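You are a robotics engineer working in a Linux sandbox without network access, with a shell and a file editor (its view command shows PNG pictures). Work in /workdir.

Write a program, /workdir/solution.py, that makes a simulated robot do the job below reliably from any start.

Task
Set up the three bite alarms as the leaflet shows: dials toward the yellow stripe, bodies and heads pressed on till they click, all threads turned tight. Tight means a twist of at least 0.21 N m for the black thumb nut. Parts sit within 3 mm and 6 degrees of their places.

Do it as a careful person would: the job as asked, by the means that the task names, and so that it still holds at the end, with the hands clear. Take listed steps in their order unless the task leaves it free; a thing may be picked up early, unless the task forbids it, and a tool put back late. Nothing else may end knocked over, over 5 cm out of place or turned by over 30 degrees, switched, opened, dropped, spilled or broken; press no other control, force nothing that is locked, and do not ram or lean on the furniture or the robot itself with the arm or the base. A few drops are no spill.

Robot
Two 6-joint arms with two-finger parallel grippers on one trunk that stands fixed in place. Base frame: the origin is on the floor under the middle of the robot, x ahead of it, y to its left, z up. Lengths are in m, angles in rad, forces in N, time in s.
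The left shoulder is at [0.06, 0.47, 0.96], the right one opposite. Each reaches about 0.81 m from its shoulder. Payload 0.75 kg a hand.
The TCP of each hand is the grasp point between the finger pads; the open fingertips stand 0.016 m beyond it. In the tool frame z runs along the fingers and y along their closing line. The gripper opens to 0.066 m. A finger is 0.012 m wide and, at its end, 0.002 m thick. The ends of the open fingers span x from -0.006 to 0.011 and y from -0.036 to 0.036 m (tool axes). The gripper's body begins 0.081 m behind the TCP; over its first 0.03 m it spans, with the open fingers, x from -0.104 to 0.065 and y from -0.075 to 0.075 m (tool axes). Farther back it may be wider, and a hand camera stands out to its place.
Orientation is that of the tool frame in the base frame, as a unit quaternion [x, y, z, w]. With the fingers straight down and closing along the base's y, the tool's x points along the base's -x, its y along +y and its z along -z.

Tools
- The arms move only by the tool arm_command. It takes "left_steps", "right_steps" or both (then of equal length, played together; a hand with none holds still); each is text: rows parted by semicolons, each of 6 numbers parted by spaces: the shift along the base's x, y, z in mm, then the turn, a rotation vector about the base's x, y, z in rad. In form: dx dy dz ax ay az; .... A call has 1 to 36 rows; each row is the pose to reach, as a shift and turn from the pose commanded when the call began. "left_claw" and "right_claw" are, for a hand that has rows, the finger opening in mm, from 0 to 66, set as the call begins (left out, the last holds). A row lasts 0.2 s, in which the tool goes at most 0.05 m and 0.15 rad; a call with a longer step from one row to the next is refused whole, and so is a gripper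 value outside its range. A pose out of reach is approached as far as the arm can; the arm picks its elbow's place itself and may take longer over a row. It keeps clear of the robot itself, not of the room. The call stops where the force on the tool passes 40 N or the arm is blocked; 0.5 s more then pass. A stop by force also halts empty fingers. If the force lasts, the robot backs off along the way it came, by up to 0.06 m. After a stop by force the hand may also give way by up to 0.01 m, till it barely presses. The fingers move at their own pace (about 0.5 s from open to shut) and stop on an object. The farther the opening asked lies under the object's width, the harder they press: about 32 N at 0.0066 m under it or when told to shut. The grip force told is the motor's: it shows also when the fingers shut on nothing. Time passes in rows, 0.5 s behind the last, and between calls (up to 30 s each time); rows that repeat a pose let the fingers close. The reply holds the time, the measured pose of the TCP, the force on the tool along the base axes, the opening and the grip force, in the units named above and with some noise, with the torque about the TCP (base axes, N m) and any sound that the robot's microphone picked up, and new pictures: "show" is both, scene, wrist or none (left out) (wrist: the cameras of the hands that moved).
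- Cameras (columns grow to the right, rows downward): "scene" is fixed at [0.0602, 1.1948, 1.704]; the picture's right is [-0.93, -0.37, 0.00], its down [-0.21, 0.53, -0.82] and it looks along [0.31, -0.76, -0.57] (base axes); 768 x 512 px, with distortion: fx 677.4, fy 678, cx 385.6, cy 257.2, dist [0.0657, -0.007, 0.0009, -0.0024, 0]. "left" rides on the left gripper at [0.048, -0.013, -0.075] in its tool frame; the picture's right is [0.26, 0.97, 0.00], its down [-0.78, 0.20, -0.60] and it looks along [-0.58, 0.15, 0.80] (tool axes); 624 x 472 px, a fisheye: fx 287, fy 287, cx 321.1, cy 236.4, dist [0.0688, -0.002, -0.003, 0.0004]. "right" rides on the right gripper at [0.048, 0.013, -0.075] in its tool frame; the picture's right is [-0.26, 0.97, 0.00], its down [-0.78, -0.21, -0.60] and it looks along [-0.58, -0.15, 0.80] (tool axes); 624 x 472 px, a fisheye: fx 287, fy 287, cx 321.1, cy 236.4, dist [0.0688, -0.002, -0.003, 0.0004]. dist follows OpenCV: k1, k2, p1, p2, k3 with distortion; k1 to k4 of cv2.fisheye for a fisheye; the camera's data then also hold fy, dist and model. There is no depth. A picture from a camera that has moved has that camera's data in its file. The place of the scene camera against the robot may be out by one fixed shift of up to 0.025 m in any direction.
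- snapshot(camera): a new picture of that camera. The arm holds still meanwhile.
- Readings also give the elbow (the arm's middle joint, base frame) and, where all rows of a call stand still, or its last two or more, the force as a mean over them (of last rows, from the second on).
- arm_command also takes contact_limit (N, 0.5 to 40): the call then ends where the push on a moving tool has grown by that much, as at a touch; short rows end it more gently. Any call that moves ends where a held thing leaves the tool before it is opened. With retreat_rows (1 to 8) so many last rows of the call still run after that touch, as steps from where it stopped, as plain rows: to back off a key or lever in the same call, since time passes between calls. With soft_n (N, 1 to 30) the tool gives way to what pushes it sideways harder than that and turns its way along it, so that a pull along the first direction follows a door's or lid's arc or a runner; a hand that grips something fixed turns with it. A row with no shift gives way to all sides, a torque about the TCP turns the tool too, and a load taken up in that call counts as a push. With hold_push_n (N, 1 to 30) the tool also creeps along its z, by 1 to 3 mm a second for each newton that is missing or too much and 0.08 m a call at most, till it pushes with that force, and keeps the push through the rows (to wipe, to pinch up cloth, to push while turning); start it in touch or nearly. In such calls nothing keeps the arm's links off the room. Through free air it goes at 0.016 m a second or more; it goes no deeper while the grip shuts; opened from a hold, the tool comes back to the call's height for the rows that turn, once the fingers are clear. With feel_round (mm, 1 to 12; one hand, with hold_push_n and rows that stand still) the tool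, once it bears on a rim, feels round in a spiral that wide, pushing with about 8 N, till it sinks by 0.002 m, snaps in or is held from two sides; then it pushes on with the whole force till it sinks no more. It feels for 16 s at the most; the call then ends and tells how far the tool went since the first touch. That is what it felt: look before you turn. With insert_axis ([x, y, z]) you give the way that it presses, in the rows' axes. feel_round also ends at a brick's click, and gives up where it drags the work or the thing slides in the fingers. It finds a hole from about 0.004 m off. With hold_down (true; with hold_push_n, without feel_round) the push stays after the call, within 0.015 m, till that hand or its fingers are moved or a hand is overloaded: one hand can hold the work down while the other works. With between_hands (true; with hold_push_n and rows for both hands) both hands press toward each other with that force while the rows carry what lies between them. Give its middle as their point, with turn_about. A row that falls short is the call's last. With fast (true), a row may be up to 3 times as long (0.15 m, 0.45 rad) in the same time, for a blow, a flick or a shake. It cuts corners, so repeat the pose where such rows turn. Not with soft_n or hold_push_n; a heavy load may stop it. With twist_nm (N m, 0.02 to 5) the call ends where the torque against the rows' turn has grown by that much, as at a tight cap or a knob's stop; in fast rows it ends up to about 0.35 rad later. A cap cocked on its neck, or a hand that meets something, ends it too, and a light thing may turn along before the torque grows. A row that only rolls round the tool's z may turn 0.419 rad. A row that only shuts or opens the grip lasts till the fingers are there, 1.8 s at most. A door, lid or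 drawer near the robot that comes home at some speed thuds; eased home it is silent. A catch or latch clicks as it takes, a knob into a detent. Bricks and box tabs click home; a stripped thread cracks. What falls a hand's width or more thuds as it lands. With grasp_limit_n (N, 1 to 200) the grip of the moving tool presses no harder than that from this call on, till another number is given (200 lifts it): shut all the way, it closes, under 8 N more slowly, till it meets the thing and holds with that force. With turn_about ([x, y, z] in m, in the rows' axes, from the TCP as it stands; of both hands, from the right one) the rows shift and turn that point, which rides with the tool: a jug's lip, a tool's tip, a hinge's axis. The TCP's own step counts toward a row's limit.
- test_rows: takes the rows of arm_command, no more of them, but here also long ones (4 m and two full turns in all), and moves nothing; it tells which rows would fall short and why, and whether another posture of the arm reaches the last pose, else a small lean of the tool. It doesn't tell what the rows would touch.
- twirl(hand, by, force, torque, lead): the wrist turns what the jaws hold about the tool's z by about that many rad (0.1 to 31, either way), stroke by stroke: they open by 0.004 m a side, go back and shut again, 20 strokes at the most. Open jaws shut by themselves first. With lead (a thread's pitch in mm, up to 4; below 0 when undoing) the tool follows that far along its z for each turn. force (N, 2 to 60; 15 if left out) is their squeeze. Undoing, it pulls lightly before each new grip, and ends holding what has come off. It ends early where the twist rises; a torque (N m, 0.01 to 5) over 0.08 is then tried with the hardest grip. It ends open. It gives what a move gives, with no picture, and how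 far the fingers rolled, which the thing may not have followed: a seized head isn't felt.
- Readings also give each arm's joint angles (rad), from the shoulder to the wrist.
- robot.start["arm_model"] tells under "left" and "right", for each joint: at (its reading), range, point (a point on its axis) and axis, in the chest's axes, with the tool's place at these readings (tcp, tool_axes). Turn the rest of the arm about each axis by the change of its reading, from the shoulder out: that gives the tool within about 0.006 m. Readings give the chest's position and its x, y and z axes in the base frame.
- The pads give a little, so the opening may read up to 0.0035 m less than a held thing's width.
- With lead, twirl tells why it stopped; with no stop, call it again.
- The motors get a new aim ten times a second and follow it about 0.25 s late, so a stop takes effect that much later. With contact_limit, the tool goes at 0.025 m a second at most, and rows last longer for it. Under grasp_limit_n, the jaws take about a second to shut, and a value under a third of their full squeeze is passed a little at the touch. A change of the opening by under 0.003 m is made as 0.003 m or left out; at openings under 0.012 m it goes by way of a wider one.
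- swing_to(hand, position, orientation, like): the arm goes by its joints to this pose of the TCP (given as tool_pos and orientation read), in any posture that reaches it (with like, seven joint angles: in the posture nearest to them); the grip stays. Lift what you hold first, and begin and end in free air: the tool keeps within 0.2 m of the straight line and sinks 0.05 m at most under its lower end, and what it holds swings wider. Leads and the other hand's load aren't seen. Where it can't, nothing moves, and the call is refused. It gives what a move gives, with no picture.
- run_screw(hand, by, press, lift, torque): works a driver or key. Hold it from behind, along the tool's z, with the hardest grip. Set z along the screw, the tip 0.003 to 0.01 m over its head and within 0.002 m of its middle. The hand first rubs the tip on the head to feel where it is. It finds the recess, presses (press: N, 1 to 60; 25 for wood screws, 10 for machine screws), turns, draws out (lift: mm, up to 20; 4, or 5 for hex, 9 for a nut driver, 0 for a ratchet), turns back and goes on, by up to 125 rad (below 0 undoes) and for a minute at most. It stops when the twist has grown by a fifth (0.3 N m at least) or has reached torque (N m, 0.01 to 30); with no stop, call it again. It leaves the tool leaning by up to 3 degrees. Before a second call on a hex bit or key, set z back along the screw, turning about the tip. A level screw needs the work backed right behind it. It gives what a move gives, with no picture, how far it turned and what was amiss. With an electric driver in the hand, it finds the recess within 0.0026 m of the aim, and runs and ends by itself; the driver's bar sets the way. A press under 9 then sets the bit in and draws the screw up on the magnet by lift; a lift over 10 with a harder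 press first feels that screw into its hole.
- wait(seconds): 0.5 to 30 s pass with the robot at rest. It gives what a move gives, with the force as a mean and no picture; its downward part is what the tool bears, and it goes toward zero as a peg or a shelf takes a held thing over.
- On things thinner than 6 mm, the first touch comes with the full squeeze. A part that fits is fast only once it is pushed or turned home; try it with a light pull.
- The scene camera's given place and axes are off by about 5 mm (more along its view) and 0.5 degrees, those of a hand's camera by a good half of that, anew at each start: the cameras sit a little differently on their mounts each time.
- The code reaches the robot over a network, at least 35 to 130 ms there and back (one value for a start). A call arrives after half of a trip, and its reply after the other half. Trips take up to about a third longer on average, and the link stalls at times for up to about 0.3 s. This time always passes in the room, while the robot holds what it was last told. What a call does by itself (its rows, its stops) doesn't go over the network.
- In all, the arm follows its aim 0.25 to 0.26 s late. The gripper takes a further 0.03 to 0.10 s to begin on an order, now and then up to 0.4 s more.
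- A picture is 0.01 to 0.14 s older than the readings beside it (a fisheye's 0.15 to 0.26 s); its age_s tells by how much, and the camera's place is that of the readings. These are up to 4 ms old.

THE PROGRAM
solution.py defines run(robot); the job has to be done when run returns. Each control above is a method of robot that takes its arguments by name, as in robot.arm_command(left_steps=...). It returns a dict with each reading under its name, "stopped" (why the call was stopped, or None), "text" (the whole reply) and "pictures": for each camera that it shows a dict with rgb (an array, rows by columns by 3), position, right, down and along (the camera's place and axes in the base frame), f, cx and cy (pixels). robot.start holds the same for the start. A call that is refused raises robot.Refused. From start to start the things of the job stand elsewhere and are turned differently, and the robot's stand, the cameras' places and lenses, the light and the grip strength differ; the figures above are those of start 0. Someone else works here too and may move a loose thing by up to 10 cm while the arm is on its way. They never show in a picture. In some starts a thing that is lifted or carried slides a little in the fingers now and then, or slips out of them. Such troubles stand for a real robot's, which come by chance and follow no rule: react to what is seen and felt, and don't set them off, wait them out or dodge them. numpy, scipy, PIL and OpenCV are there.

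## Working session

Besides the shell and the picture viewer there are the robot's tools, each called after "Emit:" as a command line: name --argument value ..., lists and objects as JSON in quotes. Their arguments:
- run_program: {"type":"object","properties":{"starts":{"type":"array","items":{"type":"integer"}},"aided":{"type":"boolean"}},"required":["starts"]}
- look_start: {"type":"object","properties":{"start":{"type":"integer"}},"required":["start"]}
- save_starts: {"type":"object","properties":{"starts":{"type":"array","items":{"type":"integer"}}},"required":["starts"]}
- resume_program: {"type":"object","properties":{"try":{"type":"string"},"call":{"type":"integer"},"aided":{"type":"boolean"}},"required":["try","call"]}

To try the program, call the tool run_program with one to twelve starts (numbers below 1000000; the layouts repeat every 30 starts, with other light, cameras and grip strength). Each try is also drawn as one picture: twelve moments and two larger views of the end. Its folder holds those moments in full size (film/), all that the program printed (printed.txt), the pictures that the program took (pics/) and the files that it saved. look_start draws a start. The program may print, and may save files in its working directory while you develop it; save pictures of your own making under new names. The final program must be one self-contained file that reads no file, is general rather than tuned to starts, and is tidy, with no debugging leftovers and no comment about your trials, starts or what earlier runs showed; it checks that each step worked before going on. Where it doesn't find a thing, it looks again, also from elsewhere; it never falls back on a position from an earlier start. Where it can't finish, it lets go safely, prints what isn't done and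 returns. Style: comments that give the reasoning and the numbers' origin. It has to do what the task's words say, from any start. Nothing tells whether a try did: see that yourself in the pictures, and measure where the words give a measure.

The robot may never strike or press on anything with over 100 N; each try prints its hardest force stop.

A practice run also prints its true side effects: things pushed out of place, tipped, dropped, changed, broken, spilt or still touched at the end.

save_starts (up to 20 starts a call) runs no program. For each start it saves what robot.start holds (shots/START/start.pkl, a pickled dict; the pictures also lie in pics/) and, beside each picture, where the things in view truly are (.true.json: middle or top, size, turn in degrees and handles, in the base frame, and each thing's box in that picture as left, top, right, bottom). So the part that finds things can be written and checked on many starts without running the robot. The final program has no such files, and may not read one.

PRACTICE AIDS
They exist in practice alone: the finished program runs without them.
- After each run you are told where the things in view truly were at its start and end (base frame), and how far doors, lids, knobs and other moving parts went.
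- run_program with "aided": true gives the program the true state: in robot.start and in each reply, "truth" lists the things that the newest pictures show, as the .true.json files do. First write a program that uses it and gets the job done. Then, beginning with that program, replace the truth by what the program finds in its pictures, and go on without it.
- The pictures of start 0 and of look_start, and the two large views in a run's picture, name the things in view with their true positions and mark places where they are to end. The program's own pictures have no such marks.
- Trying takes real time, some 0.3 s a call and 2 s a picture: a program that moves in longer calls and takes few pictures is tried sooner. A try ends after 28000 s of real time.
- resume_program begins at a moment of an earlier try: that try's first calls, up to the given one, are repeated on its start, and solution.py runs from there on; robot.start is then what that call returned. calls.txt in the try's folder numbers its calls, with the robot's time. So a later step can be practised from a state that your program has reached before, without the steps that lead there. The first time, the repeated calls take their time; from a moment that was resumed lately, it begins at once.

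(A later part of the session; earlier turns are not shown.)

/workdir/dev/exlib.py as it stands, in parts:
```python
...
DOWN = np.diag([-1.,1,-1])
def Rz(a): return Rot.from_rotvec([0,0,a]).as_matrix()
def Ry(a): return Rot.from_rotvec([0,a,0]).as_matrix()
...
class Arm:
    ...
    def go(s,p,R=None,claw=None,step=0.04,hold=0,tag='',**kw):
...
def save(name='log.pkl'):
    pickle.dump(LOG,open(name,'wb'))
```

```bash
cd /workdir/runs/003_start0; ls . pics film | head -80 | tr '\n' ' '; head -c 3500 printed.txt; cat calls.txt | head -5 | cut -c1-300
```

```text
.: calls.txt film film.png log.pkl pics printed.txt solution.py  film: 00_0s.png 01_5s.png 02_5s.png 03_11s.png 04_17s.png 05_17s.png 06_23s.png 07_23s.png 08_28s.png 09_34s.png 10_34s.png 11_34s.png  pics: 000_left.json 000_left.png 000_right.json 000_right.png 000_scene.json 000_scene.png 001_left.json 001_left.png 002_left.json 002_left.png 003_left.json 003_left.png 004_left.json 004_left.png 006_left.json 006_left.png 007_left.json 007_left.png 008_left.json 008_left.png 009_left.json 009_left.png 011_left.json 011_left.png 012_left.json 012_left.png 013_left.json 013_left.png 014_left.json 014_left.png 016_left.json 016_left.png 017_left.json 017_left.png 018_left.json 018_left.png 019_left.json 019_left.png 021_right.json 021_right.png 022_right.json 022_right.png 023_right.json 023_right.png 025_right.json 025_right.png 026_right.json 026_right.png 027_right.json 027_right.png 028_right.json 028_right.png 028_scene.json 028_scene.png /workdir/runs/003_start0 3.13.15 (main, Aug  5 2026, 12:25:43) [GCC 15.3.0] 2 True ['Refused', 'start']
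left  t=2.4 cmd [ 550.  400. 1020.] err [-3.1 -1.6  0.1] rot [-0.34  0.11 -0.11] F [-15.7, 2.0, -6.6] gap 0.066 None
clock: 2.4
left_tool_pos: [0.5469, 0.3984, 1.0201]
left_orientation: [0.001, 1.0, -0.003, -0.001]
left_ft_force: [-15.7, 2.0, -6.6]
left_moment: [0.02, -0.19, 0.06]
left_finger_gap: 0.066
left_grasp_force: 0.0
left_joint angles: [0.143, 0.487, 0.0, 1.007, 0.009, 1.649, 0.141]
left_elbow: [0.251, 0.4429, 1.197]
right_tool_pos: [0.3413, -0.7015, 1.0561]
right_orientation: [0.0, 1.0, 0.012, -0.015]
right_ft_force: [1.3, -1.4, 0.2]
right_moment: [0.1, 0.1, 0.0]
right_finger_gap: 0.066
right_grasp_force: 0.1
right_joint angles: [-0.688, 0.042, 0.0, 1.534, -0.002, 1.606, -0.688]
right_elbow: [0.1159, -0.516, 1.257]
left joints allow a turn about the tool's z of: [3.142, -2.793]
chest position: [0.0, -0.0, 0.9602]
chest axes: [[1.0, 0.0, 0.0], [0.0, 1.0, 0.0], [0.0, 0.0, 1.0]]
left  t=3.6 cmd [660. 500. 990.] err [-45.2 -38.3   8.8] rot [-0.57  0.23  0.23] F [-13.2, 1.3, -4.2] gap 0.066 None
left  t=4.5 cmd [660. 340. 990.] err [-45.4  75.   11.8] rot [-0.69 -0.46  0.11] F [-0.2, 0.9, 1.7] gap 0.066 None
left  t=5.3 cmd [700. 410. 960.] err [-84.2   9.9  36.2] rot [-0.69  0.    0.23] F [-3.7, 0.0, 1.5] gap 0.066 None
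left  t=6.4 cmd [660. 410. 920.] err [-81.6  12.7  18.6] rot [-0.57  1.95  0.46] F [16.9, -0.7, 2.0] gap 0.066 None
left  t=7.6 cmd [660. 320. 920.] err [-83.3  14.8  35.1] rot [-0.69  0.    0.11] F [-17.2, 4.3, -3.4] gap 0.066 None
left  t=9.2 cmd [660. 500. 920.] err [-85.2   7.3  17.5] rot [-1.03  1.95  0.11] F [6.6, 0.4, -2.1] gap 0.066 None
left  t=10.8 cmd [500. 400. 900.] err [-83.1  11.7  30. ] rot [-0.34  1.26  0.11] F [10.2, -1.2, 0.5] gap 0.066 None
left  t=12.0 cmd [440. 380. 840.] err [-83.9  13.7  34.6] rot [-0.23  1.03  0.11] F [8.4, -1.7, -1.6] gap 0.066 None
left  t=13.4 cmd [360. 250. 840.] err [-87.5  18.2  35.5] rot [0.34 0.46 0.34] F [-2.6, 3.2, -3.5] gap 0.066 None
left  t=15.0 cmd [520. 275. 840.] err [-91.2   9.9  37.8] rot [-0.34 -0.23  0.  ] F [-9.3, 4.4, -0.1] gap 0.066 None
left  t=16.8 cmd [520.  50. 900.] err [-85.5  12.8  34.3] rot [-0.23 -0.11  0.11] F [-11.3, 12.2, -3.7] gap 0.066 None
left  t=18.0 cmd [570. 110. 810.] err [-87.    9.8  41.5] rot [-0.46 -0.57  0.23] F [1.8, -2.5, 2.8] gap 0.066 None
left  t=19.4 cmd [440. 150. 800.] err [-84.8  15.3  26.4] rot [1.03 0.92 0.23] F [7.8, -8.0, -3.4] gap 0.066 None
left  t=20.4 cmd [440.  80. 790.] err [-87.5  15.8  37.9] rot [-0.34 -0.34  0.23] F [-6.1, 8.3, 1.0] gap 0.066 None
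left  t=22.7 cmd [ 400.  350. 1000.] err [-84.2   9.8  32.6] rot [0.   0.57 0.  ] F [3.3, -1.8, -1.6] gap 0.066 None
right  t=25.5 cmd [ 450. -300. 1000.] err [-1.6 -0.7  1.4] rot [-0.8   0.   -0.23] F [-7.8, -1.9, -3.6] gap 0.066 None
right  t=26.9 cmd [ 560. -250.  900.] err [-2.6 -1.   0.3] rot [-1.03  0.   -0.34] F [-12.8, -6.1, -0.9] gap 0.066 None
right  t=28.5 cmd [ 380. -256.  820.] err [-4.3 -5.  -8.2] rot [-1.95  1.26 -0.34] F [6.8, 4.0, -4.0] gap 0.066 None
right  t=29.9 cmd [ 340. -107.  800.] err [-0.3 -6.   3.2] rot [-1.26 -0.46 -0.23] F [-4.5, -7.1, 1.6] gap 0.066 None
right  t=30.9 cmd [ 340. -107.  800.] err [-0.1 -4.2  2.8] rot [-1.15 -0.34 -0.34] F [-5.3, -6.8, 1.5] gap 0.03 None
right  t=32.5 cmd [ 340. -107.  800.] err [-0.3 -3.7  2.8] rot [-1.15 -0.23 -0.34] F [-3.4, -5.8, 1.6] gap 0.0 None
right  t=34.2 cmd [520.  50. 900.] err [-78.3 -631 2.4 s arm_command
2 3.6 s arm_command
3 4.5 s arm_command
4 5.3 s arm_command
5 6.4 s arm_command
```

```bash
cd /workdir; cat > dev/mont.py <<'EOF'
import sys
from PIL import Image
# mont.py out cols scale rot files...
out,cols,scale,rot=sys.argv[1],int(sys.argv[2]),float(sys.argv[3]),int(sys.argv[4])
ims=[Image.open(f).convert('RGB') for f in sys.argv[5:]]
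ims=[i.rotate(rot) if rot else i for i in ims]
ims=[i.resize((int(i.width*scale),int(i.height*scale)),Image.LANCZOS) for i in ims]
w=max(i.width for i in ims);h=max(i.height for i in ims)
W=Image.new('RGB',(w*cols,h*((len(ims)+cols-1)//cols)))
for k,i in enumerate(ims): W.paste(i,((k%cols)*w,(k//cols)*h))
W.save(out)
EOF
cd runs/003_start0/pics; python3 /workdir/dev/mont.py /tmp/a.png 3 1 180 004_left.png 006_left.png 011_left.png 013_left.png 016_left.png 017_left.png 022_right.png 023_right.png 027_right.png
```

```text
(no output)
```

View /tmp/a.png

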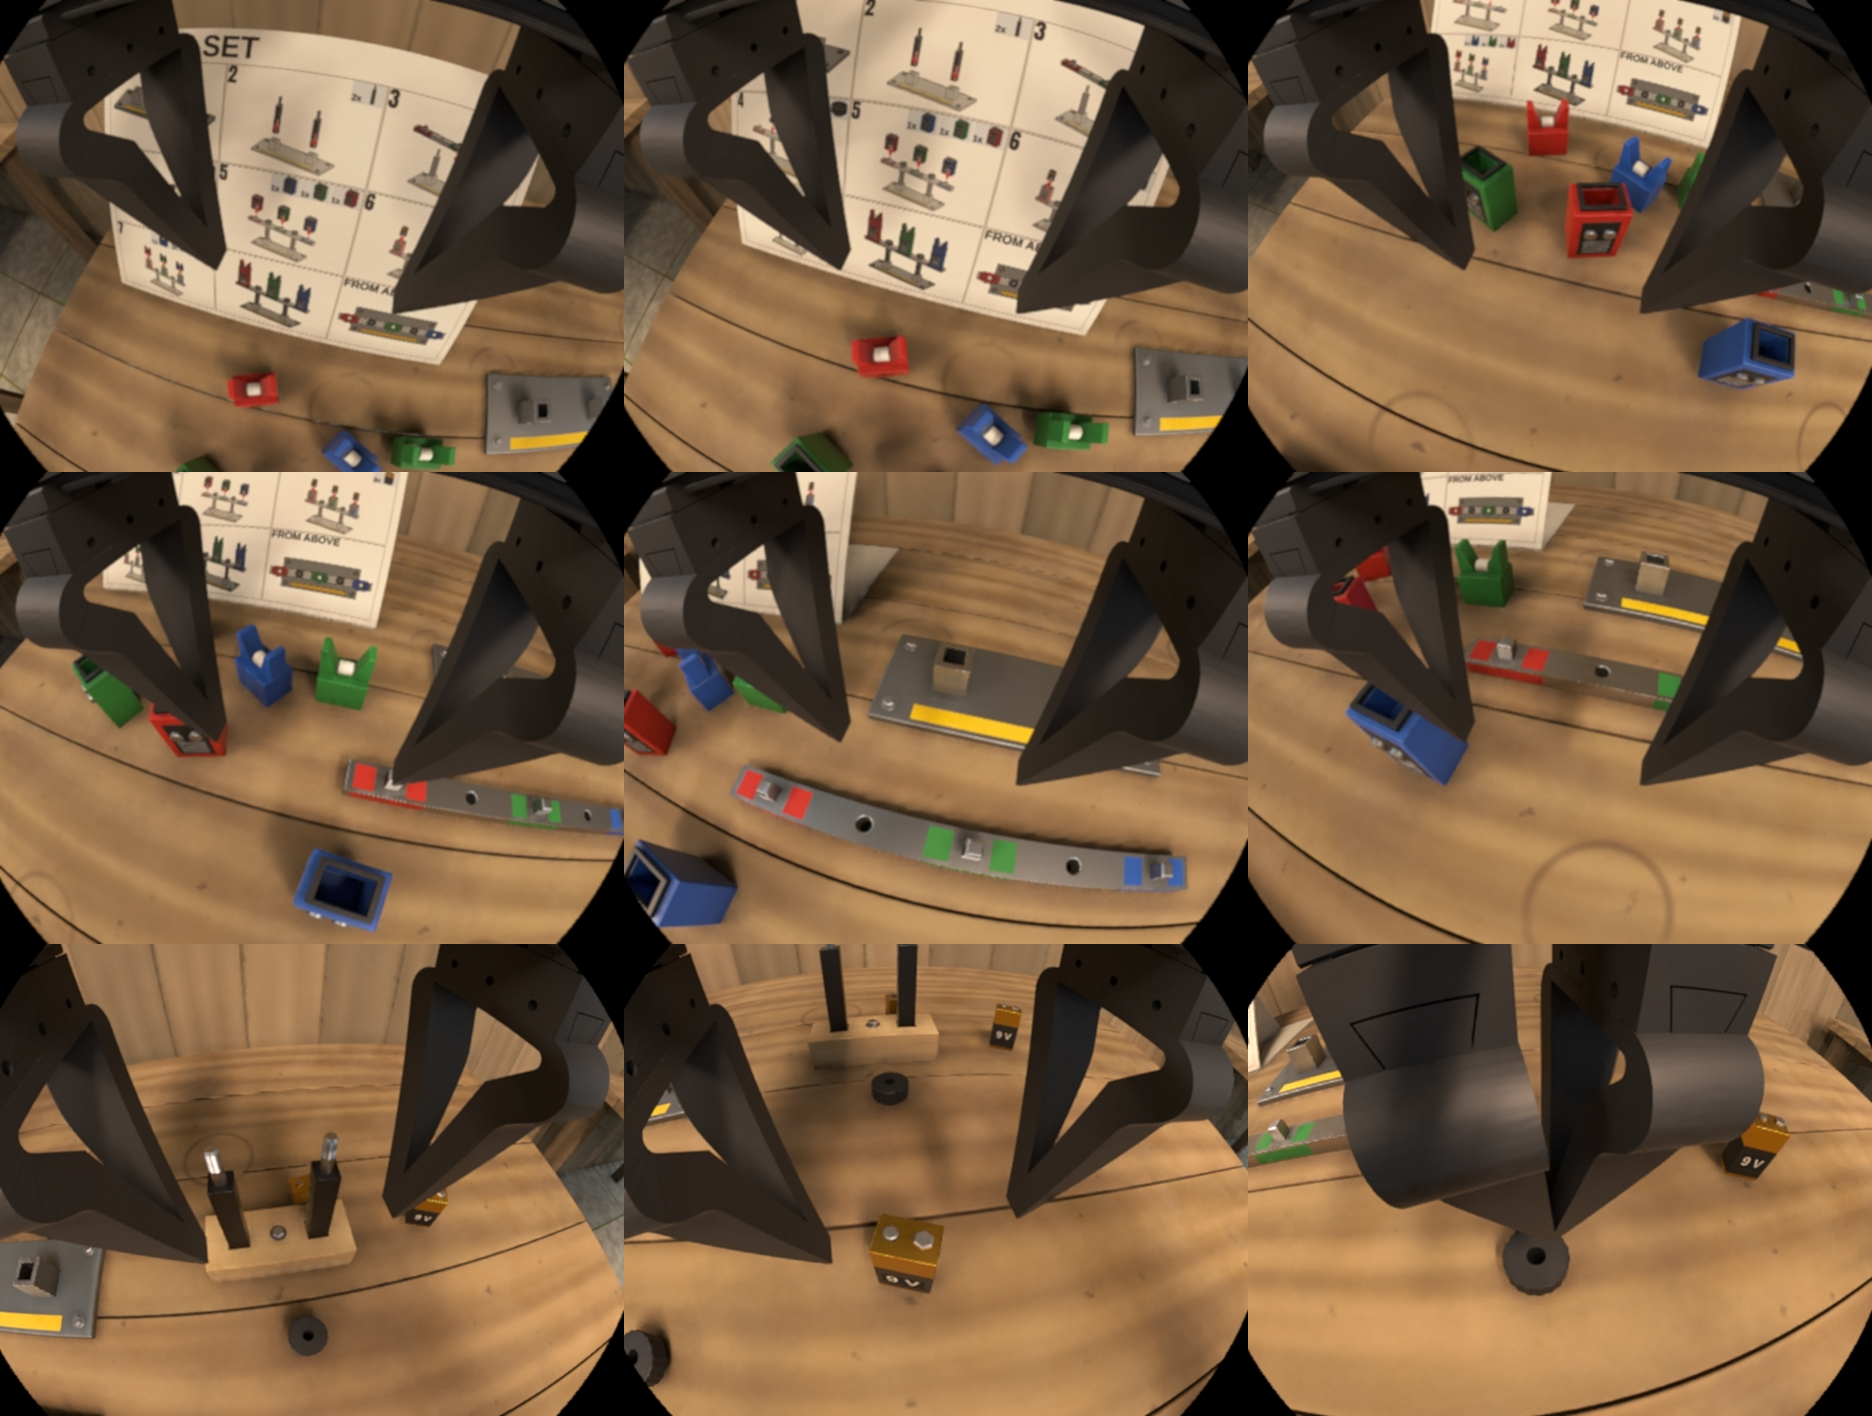

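```bash
cd /workdir; cat > dev/camlib.py <<'EOF'
import numpy as np, cv2, pickle, json
from scipy.spatial.transform import Rotation as Rot
class Cam:
    def __init__(s,p):
        s.rgb=p.get('rgb'); s.pos=np.array(p['position'],float)
        M=np.array([p['right'],p['down'],p['along']],float).T
        U,_,V=np.linalg.svd(M); s.R=U@V
        s.f=np.array([p['f'],p['fy']]); s.c=np.array([p['cx'],p['cy']]); s.k=np.array(p['dist'],float); s.fish=p['model']=='fisheye'
    def pc(s,X):
        X=np.atleast_2d(X)
        if s.fish:
            r=np.hypot(X[:,0],X[:,1])+1e-12; t=np.arctan2(r,X[:,2]); t2=t*t;k=s.k
            d=t*(1+t2*(k[0]+t2*(k[1]+t2*(k[2]+t2*k[3]))))
            return X[:,:2]*(d/r)[:,None]*s.f+s.c
        x=X[:,0]/X[:,2];y=X[:,1]/X[:,2];r2=x*x+y*y;k1,k2,p1,p2,k3=s.k
        g=1+r2*(k1+r2*(k2+r2*k3))
        return np.c_[x*g+2*p1*x*y+p2*(r2+2*x*x),y*g+p1*(r2+2*y*y)+2*p2*x*y]*s.f+s.c
    def proj(s,X): return s.pc((np.atleast_2d(X)-s.pos)@s.R)
    def rayc(s,uv):
        q=(np.atleast_2d(uv)-s.c)/s.f
        if s.fish:
            d=np.linalg.norm(q,axis=1)+1e-12;t=d.copy();k=s.k
            for _ in range(12):
                t2=t*t;t=d/(1+t2*(k[0]+t2*(k[1]+t2*(k[2]+t2*k[3]))))
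            return np.c_[q*(np.sin(t)/d)[:,None],np.cos(t)]
        u=cv2.undistortPoints(q.reshape(-1,1,2),np.eye(3),s.k).reshape(-1,2)
        v=np.c_[u,np.ones(len(u))];return v/np.linalg.norm(v,axis=1)[:,None]
    def ray(s,uv): return s.rayc(uv)@s.R.T
    def hit(s,uv,z):
        d=s.ray(uv);return s.pos+d*((z-s.pos[2])/d[:,2])[:,None]
    def ortho(s,x0,x1,y0,y1,z,res):
        xs=np.arange(x1,x0,-res);ys=np.arange(y1,y0,-res)
        Y,X=np.meshgrid(ys,xs)
        uv=s.proj(np.c_[X.ravel(),Y.ravel(),np.full(X.size,z)]).astype(np.float32).reshape(*X.shape,2)
        return cv2.remap(s.rgb,uv[...,0],uv[...,1],cv2.INTER_CUBIC)
def start(n): return pickle.load(open(f'/workdir/shots/{n}/start.pkl','rb'))
def save(path,rgb): cv2.imwrite(path,np.ascontiguousarray(rgb[...,::-1]))
EOF
cat > /tmp/t.py <<'EOF'
import sys; sys.path.insert(0,'/workdir/dev')
from camlib import *
for n in range(30):
    d=start(n); c=Cam(d['pictures']['scene'])
    hsv=cv2.cvtColor(c.rgb,cv2.COLOR_RGB2HSV)
    m=((hsv[...,0]>17)&(hsv[...,0]<35)&(hsv[...,1]>170)&(hsv[...,2]>150)).astype(np.uint8)
    k,lab,st,ce=cv2.connectedComponentsWithStats(m)
    o=''
    for i in range(1,k):
        if st[i,4]<60: continue
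        v,u=np.nonzero(lab==i);P=c.hit(np.c_[u,v],0.746)
        if abs(P[:,1].mean())<0.3 and P[:,0].mean()>.45 and np.ptp(P[:,1])>.06: o+=' x %.3f y %.3f..%.3f'%(P[:,0].mean(),P[:,1].min(),P[:,1].max())
    print(n,o,'cam',c.pos.round(2),round(c.f[0]),'L',np.round(d['left_tool_pos'],2),'R',np.round(d['right_tool_pos'],2),d['arm_model']['left']['point'][1],d['chest position'][2],d['pictures']['left']['f'])
EOF
python3 /tmp/t.py
```

```text
0  x 0.587 y -0.108..0.093 cam [0.06 1.19 1.7 ] 677 L [0.33 0.14 1.02] R [ 0.34 -0.7   1.06] [0.06, 0.47, 0.0] 0.9602 287.0
1  x 0.558 y -0.081..0.112 cam [0.11 0.91 1.45] 648 L [0.33 0.13 1.05] R [ 0.39 -0.14  0.96] [0.06, 0.47, 0.0] 0.9599 287.0
2  x 0.559 y -0.070..0.111 cam [-0.11  1.55  1.88] 677 L [0.32 0.16 1.05] R [ 0.34 -0.71  1.03] [0.06, 0.47, 0.0] 0.9599 287.0
3  cam [0.25 0.64 1.73] 529 L [0.43 0.23 0.99] R [ 0.39 -0.15  0.96] [0.06, 0.47, 0.0] 0.9599 287.0
4  x 0.571 y -0.108..0.086 cam [0.21 0.94 1.42] 600 L [0.31 0.17 1.08] R [ 0.34 -0.11  0.99] [0.06, 0.47, 0.0] 0.96 287.0
5  x 0.568 y -0.058..0.135 cam [0.09 0.91 1.52] 636 L [0.33 0.13 1.04] R [ 0.31 -0.17  1.09] [0.06, 0.47, 0.0] 0.9599 287.0
6  x 0.575 y -0.061..0.128 cam [-0.41  0.65  1.69] 677 L [0.33 0.14 1.  ] R [ 0.33 -0.13  1.04] [0.06, 0.47, 0.0] 0.96 287.0
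7  x 0.559 y -0.051..0.138 cam [0.15 0.84 1.53] 558 L [0.33 0.13 1.05] R [ 0.38 -0.17  1.  ] [0.06, 0.47, 0.0] 0.9599 287.0
8  x 0.550 y -0.017..0.174 cam [ 0.08 -0.7   1.94] 608 L [0.28 0.09 1.07] R [ 0.33 -0.13  1.05] [0.06, 0.47, 0.0] 0.9599 287.0
9  x 0.557 y -0.037..0.148 cam [-0.02 -0.73  1.67] 447 L [0.28 0.08 1.09] R [ 0.31 -0.73  0.98] [0.06, 0.47, 0.0] 0.9601 287.0
10  cam [0.17 0.67 1.73] 587 L [0.41 0.22 1.  ] R [ 0.27 -0.12  1.08] [0.06, 0.47, 0.0] 0.96 287.0
11  x 0.561 y -0.012..0.177 cam [ 0.18 -0.78  1.75] 636 L [0.32 0.14 1.  ] R [ 0.33 -0.71  0.98] [0.06, 0.47, 0.0] 0.96 287.0
12  x 0.550 y -0.058..0.126 cam [0.41 1.25 1.67] 677 L [0.32 0.14 1.03] R [ 0.32 -0.14  1.05] [0.06, 0.47, 0.0] 0.9601 287.0
13  x 0.594 y -0.006..0.116 cam [-0.47  0.75  1.65] 677 L [0.32 0.14 1.06] R [ 0.33 -0.13  1.04] [0.06, 0.47, 0.0] 0.9599 287.0
14  x 0.563 y -0.063..0.126 cam [-0.04  1.14  1.66] 677 L [0.33 0.14 1.03] R [ 0.32 -0.15  1.02] [0.06, 0.47, 0.0] 0.9601 287.0
15  x 0.583 y 0.035..0.219 cam [-0.6 -0.9  2.3] 677 L [0.36 0.21 1.04] R [ 0.34 -0.7   1.07] [0.06, 0.47, 0.0] 0.9598 287.0
16  cam [ 0.   -0.65  1.78] 494 L [0.4  0.24 1.04] R [ 0.34 -0.71  1.08] [0.06, 0.47, 0.0] 0.9601 287.0
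17  x 0.569 y 0.059..0.126 cam [-0.29  0.91  2.24] 677 L [0.37 0.2  1.04] R [ 0.33 -0.71  1.04] [0.06, 0.47, 0.0] 0.96 287.0
18  x 0.563 y -0.048..0.140 cam [0.36 0.62 1.71] 518 L [0.32 0.16 1.04] R [ 0.36 -0.22  1.06] [0.06, 0.47, 0.0] 0.9601 287.0
19  x 0.562 y -0.042..0.019 cam [ 0.35 -0.59  1.67] 440 L [0.27 0.09 1.08] R [ 0.37 -0.2   0.99] [0.06, 0.47, 0.0] 0.9599 287.0
20  cam [-0.6   0.89  2.07] 677 L [0.31 0.18 1.09] R [ 0.33 -0.71  0.95] [0.06, 0.47, 0.0] 0.9601 287.0
21  x 0.548 y -0.054..0.134 cam [0.22 0.82 1.6 ] 546 L [0.26 0.12 1.07] R [ 0.38 -0.18  1.  ] [0.06, 0.47, 0.0] 0.96 287.0
22  x 0.561 y -0.055..0.131 cam [0.41 0.88 1.5 ] 542 L [0.27 0.11 1.07] R [ 0.27 -0.11  1.06] [0.06, 0.47, 0.0] 0.96 287.0
23  x 0.558 y -0.043..0.144 cam [ 0.41 -0.56  1.67] 448 L [0.32 0.16 1.07] R [ 0.28 -0.09  1.08] [0.06, 0.47, 0.0] 0.96 287.0
24  x 0.569 y 0.060..0.133 cam [0.04 0.55 1.66] 619 L [0.38 0.17 1.  ] R [ 0.34 -0.11  1.  ] [0.06, 0.47, 0.0] 0.9599 287.0
25  x 0.555 y -0.055..0.133 cam [0.35 0.86 1.46] 520 L [0.27 0.1  1.06] R [ 0.37 -0.19  1.01] [0.06, 0.47, 0.0] 0.9599 287.0
26  cam [-0.51  0.87  2.04] 677 L [0.33 0.12 0.99] R [ 0.34 -0.11  1.  ] [0.06, 0.47, 0.0] 0.96 287.0
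27  x 0.577 y -0.022..0.165 cam [ 0.05 -0.71  1.78] 413 L [0.33 0.14 1.05] R [ 0.33 -0.71  1.01] [0.06, 0.47, 0.0] 0.96 287.0
28  cam [-0.48  0.89  2.16] 677 L [0.31 0.16 1.04] R [ 0.27 -0.11  1.07] [0.06, 0.47, 0.0] 0.96 287.0
29  x 0.555 y -0.051..0.136 cam [-0.44 -0.71  1.57] 677 L [0.33 0.12 1.01] R [ 0.27 -0.12  1.07] [0.06, 0.47, 0.0] 0.9601 287.0
```

```bash
cd /workdir; ls -l --time-style=full-iso runs/003_start0 runs/003_start0/pics | awk '{print $7,$9}' | sed -n '2,9p;14,16p'; cat > /tmp/t.py <<'EOF'
import sys; sys.path.insert(0,'/workdir/dev')
from camlib import *
L=pickle.load(open('/workdir/runs/003_start0/log.pkl','rb'))
print([k for k in L[0]['r'].keys()])
print(L[0]['r']['truth'].__class__, str(L[0]['r']['truth'])[:600])
for n in [0,1,2]:
    m=start(n)['arm_model']
    for h in m:
        P=np.array(m[h]['point']);print(h,np.linalg.norm(P[3]-P[1]),np.linalg.norm(P[5]-P[3]),np.linalg.norm(m[h]['tcp']-P[5]),m[h]['at'], np.arctan2(np.hypot(*(P[3]-P[1])[:2]),(P[3]-P[1])[2]), np.arctan2(np.hypot(*(P[5]-P[3])[:2]),(P[5]-P[3])[2]))
c=Cam(L[11]['r']['pictures']['left'])
a=c.ortho(0.42,0.70,-0.14,0.28,0.752,0.0004)
save('/tmp/a.png',a)
EOF
python3 /tmp/t.py
```

```text
 
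00:00:00.000000000 calls.txt
00:28:06.052761045 film
00:00:00.000000000 film.png
00:28:00.932760830 log.pkl
00:28:00.846743161 pics
00:28:00.876760827 printed.txt
00:27:21.560557681 solution.py
00:00:00.000000000 000_left.png
00:00:00.000000000 000_right.json
00:00:00.000000000 000_right.png
['stopped', 'text', 'clock', 'left_tool_pos', 'left_orientation', 'left_ft_force', 'left_moment', 'left_finger_gap', 'left_grasp_force', 'left_joint angles', 'left_elbow', 'right_tool_pos', 'right_orientation', 'right_ft_force', 'right_moment', 'right_finger_gap', 'right_grasp_force', 'right_joint angles', 'right_elbow', "left joints allow a turn about the tool's z of", 'chest position', 'chest axes', 'truth', 'pictures']
<class 'list'> [{'name': 'square post', 'centre': [0.61, -0.218, 0.81], 'size': [0.016, 0.016, 0.128], 'yaw': -90.0, 'tilt': 0, 'foot_top_z': [0.746, 0.874]}, {'name': 'square post', 'centre': [0.61, -0.282, 0.81], 'size': [0.016, 0.016, 0.128], 'yaw': -90.0, 'tilt': 0, 'foot_top_z': [0.746, 0.874]}, {'name': 'buzz bar', 'centre': [0.456, 0.081, 0.754], 'size': [0.35, 0.026, 0.028], 'yaw': -90.0, 'tilt': 0, 'foot_top_z': [0.74, 0.768]}, {'name': 'alarm battery', 'centre': [0.384, -0.256, 0.764], 'size': [0.026, 0.018, 0.048], 'yaw': -110.0, 'tilt': 0, 'foot_top_z': [0.74, 0.788]}, {'name': 'alarm battery', '
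left 0.3058959953971284 0.2999968499834623 0.19971301910491465 [0.89361, 0.23126, 0.0, 1.41441, -0.00035, 1.50762, 0.89274] 0.4272390220246283 1.6458676076083065
right 0.30585664942910756 0.30003956405780885 0.1997563766191207 [-0.68801, 0.04259, 0.0, 1.5331, -0.00087, 1.60535, -0.68836] 0.23848475644206416 1.5757956883062108
left 0.30587785143746515 0.30000541661776703 0.1997211556145217 [0.90146, 0.28274, 0.0, 1.24267, 0.00297, 1.63031, 0.90111] 0.47866802016674964 1.5257819387404488
right 0.3058448953309504 0.2999981999946 0.19972105547487978 [0.77842, 0.40701, 0.0, 1.32697, 0.00017, 1.42244, 0.77737] 0.6030315391026968 1.7341900335951124
left 0.30588921197060875 0.2999881831006015 0.19971374514539555 [0.88087, 0.15638, 0.00017, 1.39068, 0.00017, 1.6064, 0.87912] 0.3523187108231134 1.5471265177240336
right 0.305827549445762 0.30000956651413635 0.19973347240760622 [-0.70703, 0.04224, 0.0, 1.61478, -0.00262, 1.5214, -0.70581] 0.2380930497463309 1.6568999379989833
```

View /workdir/runs/003_start0/film.png

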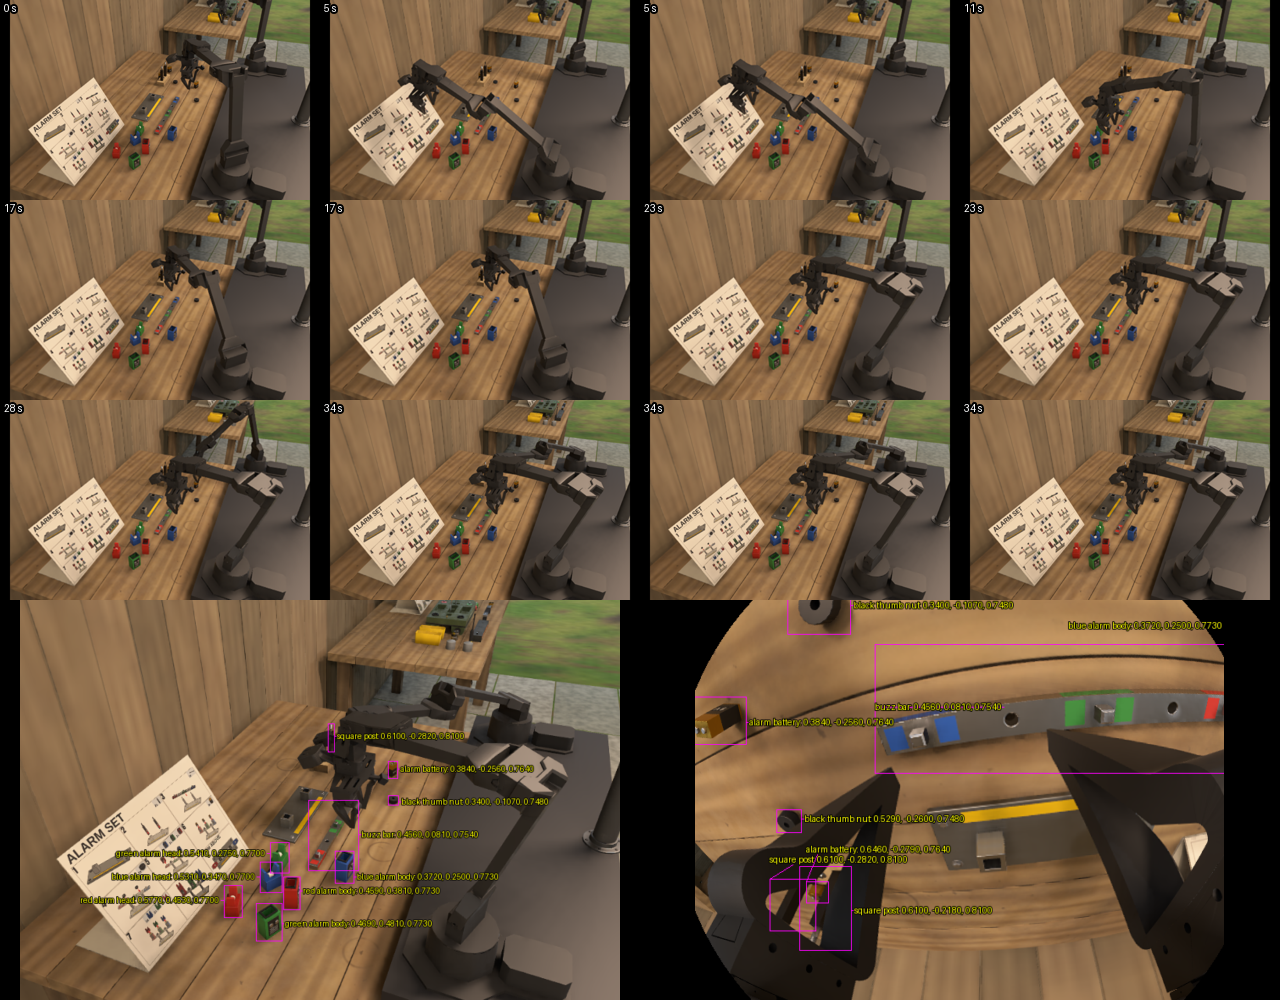

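```bash
cd /workdir; cat > dev/kin0.py <<'EOF'
UPPER,FORE,HAND=0.3059,0.300,0.1997
SH={'left':np.array([0.06,0.47,0.96]),'right':np.array([0.06,-0.47,0.96])}
def fk(h,q):
    """q: 6 joint readings"""
    s=-1 if h=='left' else 1
    A=Rz(s*q[0]); B=A@Ry(q[1]+0.196); e=SH[h]+B[:,2]*UPPER
    C=A@Ry(q[1]+q[2]); w=e+C[:,2]*FORE
    T=C@Rz(s*q[3])@Ry(q[4])@Rz(s*q[5])
    return w+T[:,2]*HAND,T
def wrist_dist(h,p,R): return np.linalg.norm(np.array(p)-R[:,2]*HAND-SH[h])
def tool(tilt,az=0.,flip=False):
    R=Rz(np.radians(az))@Ry(-np.radians(tilt))@DOWN
    return R@Rz(np.pi) if flip else R
EOF
cat > /tmp/t.py <<'EOF'
import sys; sys.path.insert(0,'/workdir/dev')
from camlib import *
exec(open('/workdir/dev/exlib.py').read()); exec(open('/workdir/dev/kin0.py').read())
L=pickle.load(open('/workdir/runs/003_start0/log.pkl','rb'))
for l in L[::2]:
    h=l['h'];r=l['r'];q=np.delete(r[h+'_joint angles'],2)
    p,R=fk(h,q)
    print(h,q,((p-r[h+'_tool_pos'])*1000).round(1),np.degrees(Rot.from_matrix(R@Rot.from_quat(r[h+'_orientation']).as_matrix().T).as_rotvec()).round(2))
EOF
python3 /tmp/t.py
```

```text
left [0.143 0.487 1.007 0.009 1.649 0.141] [-0.3 -0.3  0.5] [-0.15  0.04 -0.04]
left [0.094 0.956 0.213 0.012 1.963 0.101] [0.2 0.5 0.2] [ 0.   -0.03  0.02]
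left [0.086 0.646 1.011 0.012 1.518 0.093] [-0.1  0.2 -0.3] [ 0.06  0.02 -0.01]
left [-0.079  0.632  1.038  0.014  1.508 -0.077] [0.4 0.7 0.1] [0.07 0.07 0.06]
left [0.246 0.04  2.189 0.01  0.93  0.241] [-0.3  0.4 -0.4] [ 0.03  0.05 -0.05]
left [0.463 0.319 1.772 0.005 1.044 0.459] [-0.3  0.2 -0.4] [-0.05  0.   -0.09]
left [0.691 0.798 1.03  0.002 1.302 0.693] [-0.3  0.1 -0.7] [-0.05  0.13 -0.09]
left [0.908 0.579 1.517 0.    1.038 0.909] [-0.1 -0.3  0.5] [ 0.    0.08 -0.17]
right [ 0.417  0.232  1.463 -0.014  1.454  0.422] [-0.4 -0.4  0.1] [-0.1   0.06  0.04]
right [ 0.593  0.382  1.941 -0.021  0.859  0.613] [-0.3 -0.3 -0.1] [-0.1   0.14  0.  ]
right [ 0.916  0.581  1.616 -0.021  0.958  0.932] [-0.1 -0.1 -0.2] [-0.06  0.03  0.13]
right [ 0.88   1.19   0.241 -0.017  1.726  0.878] [-0.2  0.1  0.5] [-0.03  0.05  0.09]
```

View /tmp/a.png

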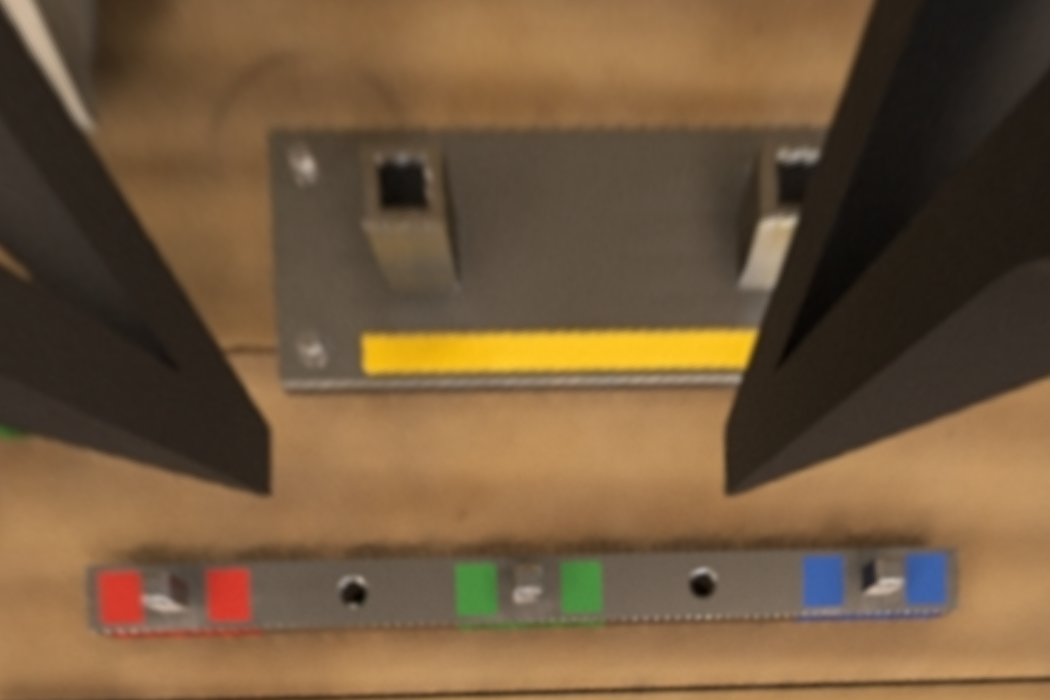

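```bash
cd /workdir; cat >> dev/kin0.py <<'EOF'
def ik(h,p,R,near=None):
    s=-1 if h=='left' else 1
    d=np.array(p)-R[:,2]*HAND-SH[h]; D=np.linalg.norm(d)
    if D>UPPER+FORE-1e-4: return None
    az=np.arctan2(d[1],d[0]); el=np.arctan2(np.hypot(d[0],d[1]),d[2])
    a=el-np.arccos((UPPER**2+D*D-FORE**2)/(2*UPPER*D)); b=el+np.arccos((FORE**2+D*D-UPPER**2)/(2*FORE*D))
    M=(Rz(az)@Ry(b)).T@R
    q4=np.arccos(np.clip(M[2,2],-1,1)); r1=np.arctan2(M[1,2],M[0,2]); r2=np.arctan2(M[2,1],-M[2,0])
    w=lambda x:(x+np.pi)%(2*np.pi)-np.pi
    c=[np.array([s*az,a-0.196,b-a+0.196,s*r1,q4,s*r2]),np.array([s*az,a-0.196,b-a+0.196,s*w(r1+np.pi),-q4,s*w(r2+np.pi)])]
    return c[0] if near is None else min(c,key=lambda x:np.abs(x-near).sum())
def jac(h,q):
    p,R=fk(h,q);J=np.zeros((6,6))
    for j in range(6):
        e=np.zeros(6);e[j]=1e-6;p2,R2=fk(h,q+e)
        J[:3,j]=(p2-p)/1e-6;J[3:,j]=Rot.from_matrix(R2@R.T).as_rotvec()/1e-6
    return J
EOF
cat > dev/ex2.py <<'EOF'
def run(robot):
    L=Arm(robot,'left'); R=Arm(robot,'right')
    def G(A,p,tilt,az,show='wrist',**k):
        T=tool(tilt,az); d=wrist_dist(A.h,p,T)
        if d>0.598: print('skip',p,tilt,az,d); return
        A.go(p,T,show=show,hold=2,**k)
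    G(L,[0.45,0.10,0.92],0,0)
    G(L,[0.54,0.08,0.88],20,-35)
    G(L,[0.56,0.12,0.84],15,-30)
    G(L,[0.58,0.12,0.82],30,0)
    G(L,[0.58,0.05,0.86],30,-40)
    G(L,[0.58,0.05,0.82],45,-10)
    G(L,[0.57,0.12,0.81],55,0)
    G(L,[0.59,0.05,0.90],55,0)
    p=np.array([0.59,0.05,0.90])
    for ax in range(3):
        for d in [2,4,6,8,10,8,6,4,2,0,-2,-4,-6,-8,-10,-6,-2,0]:
            q=p.copy();q[ax]+=d/1000;L.go(q,hold=1,tag='step')
    G(L,[0.46,0.10,0.86],0,0)
    G(L,[0.46,0.09,0.80],0,0)
    G(L,[0.45,0.15,0.79],30,0)
    G(L,[0.44,0.08,0.78],50,0)
    G(L,[0.44,0.08,0.86],30,0,show='none')
    G(L,[0.41,0.25,0.86],0,0)
    G(L,[0.41,0.25,0.835],-20,0)
    G(L,[0.372,0.25,0.835],0,0)
    G(L,[0.33,0.25,0.84],40,0,show='none')
    G(L,[0.335,0.25,0.79],50,0)
    G(L,[0.335,0.25,0.88],30,-40,show='none')
    G(L,[0.36,0.26,0.83],20,-80)
    G(L,[0.45,0.27,0.88],20,0,show='none')
    G(L,[0.50,0.275,0.79],40,0)
    G(L,[0.54,0.275,0.83],10,0)
    G(L,[0.58,0.275,0.835],-5,0)
    G(L,[0.54,0.275,0.84],20,-70)
    G(L,[0.40,0.35,1.0],0,0,show='none')
    G(R,[0.45,-0.3,1.0],0,0)
    G(R,[0.56,-0.25,0.90],20,0)
    G(R,[0.55,-0.25,0.85],55,0)
    G(R,[0.57,-0.218,0.84],55,0)
    G(R,[0.56,-0.25,0.90],30,40)
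    G(R,[0.50,-0.26,0.785],40,0)
    G(R,[0.529,-0.26,0.785],0,0)
    G(R,[0.45,-0.26,0.88],0,0,show='none')
    G(R,[0.384,-0.256,0.82],0,-20)
    G(R,[0.35,-0.25,0.79],50,-20)
    G(R,[0.35,-0.25,0.88],30,0,show='none')
    G(R,[0.54,-0.05,0.88],30,35)
    G(R,[0.57,-0.02,0.83],45,30)
    G(R,[0.57,-0.02,0.83],55,0)
    G(R,[0.45,-0.2,1.0],0,0)
    for g in [50,40,30,20,10]:
        R.go(R.p,claw=g,hold=4,show='wrist',tag='claw')
    for g in [66,50,40,30,20,10]:
        L.go(L.p,claw=g,hold=4,show='wrist',tag='claw')
    save()
EOF
cat dev/exlib.py dev/kin0.py dev/ex2.py > solution.py
```

```text
(no output)
```

Emit:
run_program --starts '[0]'

```text
start 0: the program ran to its end; ended at 152 s after 106 calls; force stops 3, the hardest at 61 N; side effects: none; picture: runs/004_start0/film.png
truly, at the start (base frame, m): square post middle [0.61, -0.218, 0.81], turned -90.0 degrees; square post middle [0.61, -0.282, 0.81], turned -90.0 degrees; buzz bar middle [0.456, 0.081, 0.754], turned -90.0 degrees; alarm battery middle [0.384, -0.256, 0.764], turned -110.0 degrees; alarm battery middle [0.646, -0.279, 0.764], turned -81.0 degrees; alarm battery middle [0.617, -0.39, 0.764], turned -111.0 degrees; black thumb nut middle [0.34, -0.107, 0.748], turned -102.0 degrees; black thumb nut middle [0.529, -0.26, 0.748], turned -106.0 degrees; red alarm body middle [0.459, 0.381, 0.773], turned -72.0 degrees; red alarm head middle [0.577, 0.453, 0.77], turned -70.0 degrees; green alarm body middle [0.469, 0.481, 0.773], turned -116.0 degrees; green alarm head middle [0.541, 0.275, 0.77], turned -89.0 degrees; blue alarm body middle [0.372, 0.25, 0.773], turned -97.0 degrees; blue alarm head middle [0.531, 0.347, 0.77], turned -122.0 degrees
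truly, at the end (base frame, m): square post middle [0.61, -0.218, 0.81], turned -90.0 degrees; square post middle [0.61, -0.282, 0.81], turned -90.0 degrees; buzz bar middle [0.458, 0.082, 0.754], turned -92.0 degrees; alarm battery middle [0.384, -0.256, 0.764], turned -110.0 degrees; alarm battery middle [0.646, -0.279, 0.764], turned -81.0 degrees; alarm battery middle [0.617, -0.39, 0.764], turned -111.0 degrees; black thumb nut middle [0.34, -0.107, 0.748], turned -102.0 degrees; black thumb nut middle [0.529, -0.26, 0.748], turned -106.0 degrees; red alarm body middle [0.459, 0.381, 0.773], turned -72.0 degrees; red alarm head middle [0.577, 0.453, 0.77], turned -70.0 degrees; green alarm body middle [0.469, 0.481, 0.773], turned -116.0 degrees; green alarm head middle [0.541, 0.275, 0.77], turned -89.0 degrees; blue alarm body middle [0.425, 0.248, 0.764], turned -77.0 degrees; blue alarm head middle [0.531, 0.347, 0.77], turned -122.0 degrees; leaflet middle [0.746, 0.458, 0.873], turned -91.0 degrees
, -0.6, 2.3] gap 0.066 None
right  t=116.1 cmd [ 529. -260.  785.] err [-4.2 -0.9  1.2] rot [-1.15 -0.23  0.  ] F [-10.6, -4.2, 1.9] gap 0.066 None
right  t=117.9 cmd [ 450. -260.  880.] err [ -1.4  -2.7 -12.8] rot [-1.95  1.15  0.  ] F [9.7, 4.5, -2.8] gap 0.066 None
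right  t=119.5 cmd [ 384. -256.  820.] err [ -4.4  -3.7 -10.1] rot [-2.42  1.47  0.19] F [6.5, 4.0, -3.3] gap 0.066 None
right  t=122.1 cmd [ 350. -250.  790.] err [ 0.  -0.5  5.2] rot [-0.51 -0.23 -0.82] F [2.2, 1.0, 2.8] gap 0.066 None
right  t=124.1 cmd [ 350. -250.  880.] err [-5.  -4.8 -7.9] rot [-2.72  0.79 -0.49] F [0.0, 1.4, -5.0] gap 0.066 None
right  t=126.5 cmd [540. -50. 880.] err [-4.2 -4.  -3. ] rot [-0.5  -0.53 -0.23] F [-8.7, -8.7, -0.3] gap 0.066 None
right  t=128.1 cmd [570. -20. 830.] err [-1.8 -3.8 -2.6] rot [-0.77 -0.06 -0.59] F [-3.9, -5.2, 4.0] gap 0.066 None
right  t=130.0 cmd [570. -20. 830.] err [-1.7 -3.7 -4. ] rot [-1.22  0.23 -0.63] F [-7.1, -11.0, 2.5] gap 0.066 None
right  t=132.6 cmd [ 450. -200. 1000.] err [ -1.5   0.9 -19.1] rot [-2.52  1.49  0.11] F [0.7, 2.0, -3.8] gap 0.066 None
right claw t=134.4 cmd [ 450. -200. 1000.] err [ -1.4   0.8 -17.4] rot [-2.29  1.49  0.11] F [5.7, 3.3, -2.4] gap 0.05 None
right claw t=136.0 cmd [ 450. -200. 1000.] err [ -1.3   0.2 -14.8] rot [-2.29  1.6   0.11] F [-0.5, -0.4, -3.9] gap 0.04 None
right claw t=137.8 cmd [ 450. -200. 1000.] err [ -1.    0.7 -14.4] rot [-2.18  1.26  0.11] F [8.0, 5.2, 0.9] gap 0.03 None
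right claw t=139.6 cmd [ 450. -200. 1000.] err [ -0.8   0.7 -13.8] rot [-2.18  1.26  0.11] F [1.2, 0.7, -3.9] gap 0.02 None
right claw t=141.4 cmd [ 450. -200. 1000.] err [ -0.8   0.7 -13.3] rot [-2.18  1.15  0.11] F [2.5, 1.0, -2.1] gap 0.01 None
left claw t=142.9 cmd [ 400.  350. 1000.] err [ 143.5 -133.6 -162. ] rot [ -9.05 -42.16 -34.18] F [2.3, -1.6, -1.0] gap 0.066 None
left claw t=144.7 cmd [ 400.  350. 1000.] err [ 143.6 -133.5 -161.9] rot [ -9.06 -42.19 -34.33] F [2.3, -0.7, -0.9] gap 0.05 None
left claw t=146.5 cmd [ 400.  350. 1000.] err [ 144.1 -133.  -161.5] rot [ -8.93 -42.4  -33.94] F [3.3, -0.7, -2.7] gap 0.04 None
left claw t=148.3 cmd [ 400.  350. 1000.] err [ 144.  -133.  -161.5] rot [ -8.82 -42.41 -33.83] F [3.3, -0.8, -2.0] gap 0.03 None
left claw t=149.9 cmd [ 400.  350. 1000.] err [ 143.5 -133.4 -161.4] rot [ -9.05 -42.29 -33.95] F [0.7, -1.7, -3.6] gap 0.02 None
left claw t=151.5 cmd [ 400.  350. 1000.] err [ 143.6 -133.2 -161.3] rot [ -8.93 -42.28 -34.06] F [2.2, -1.4, -0.4] gap 0.0097 None
```

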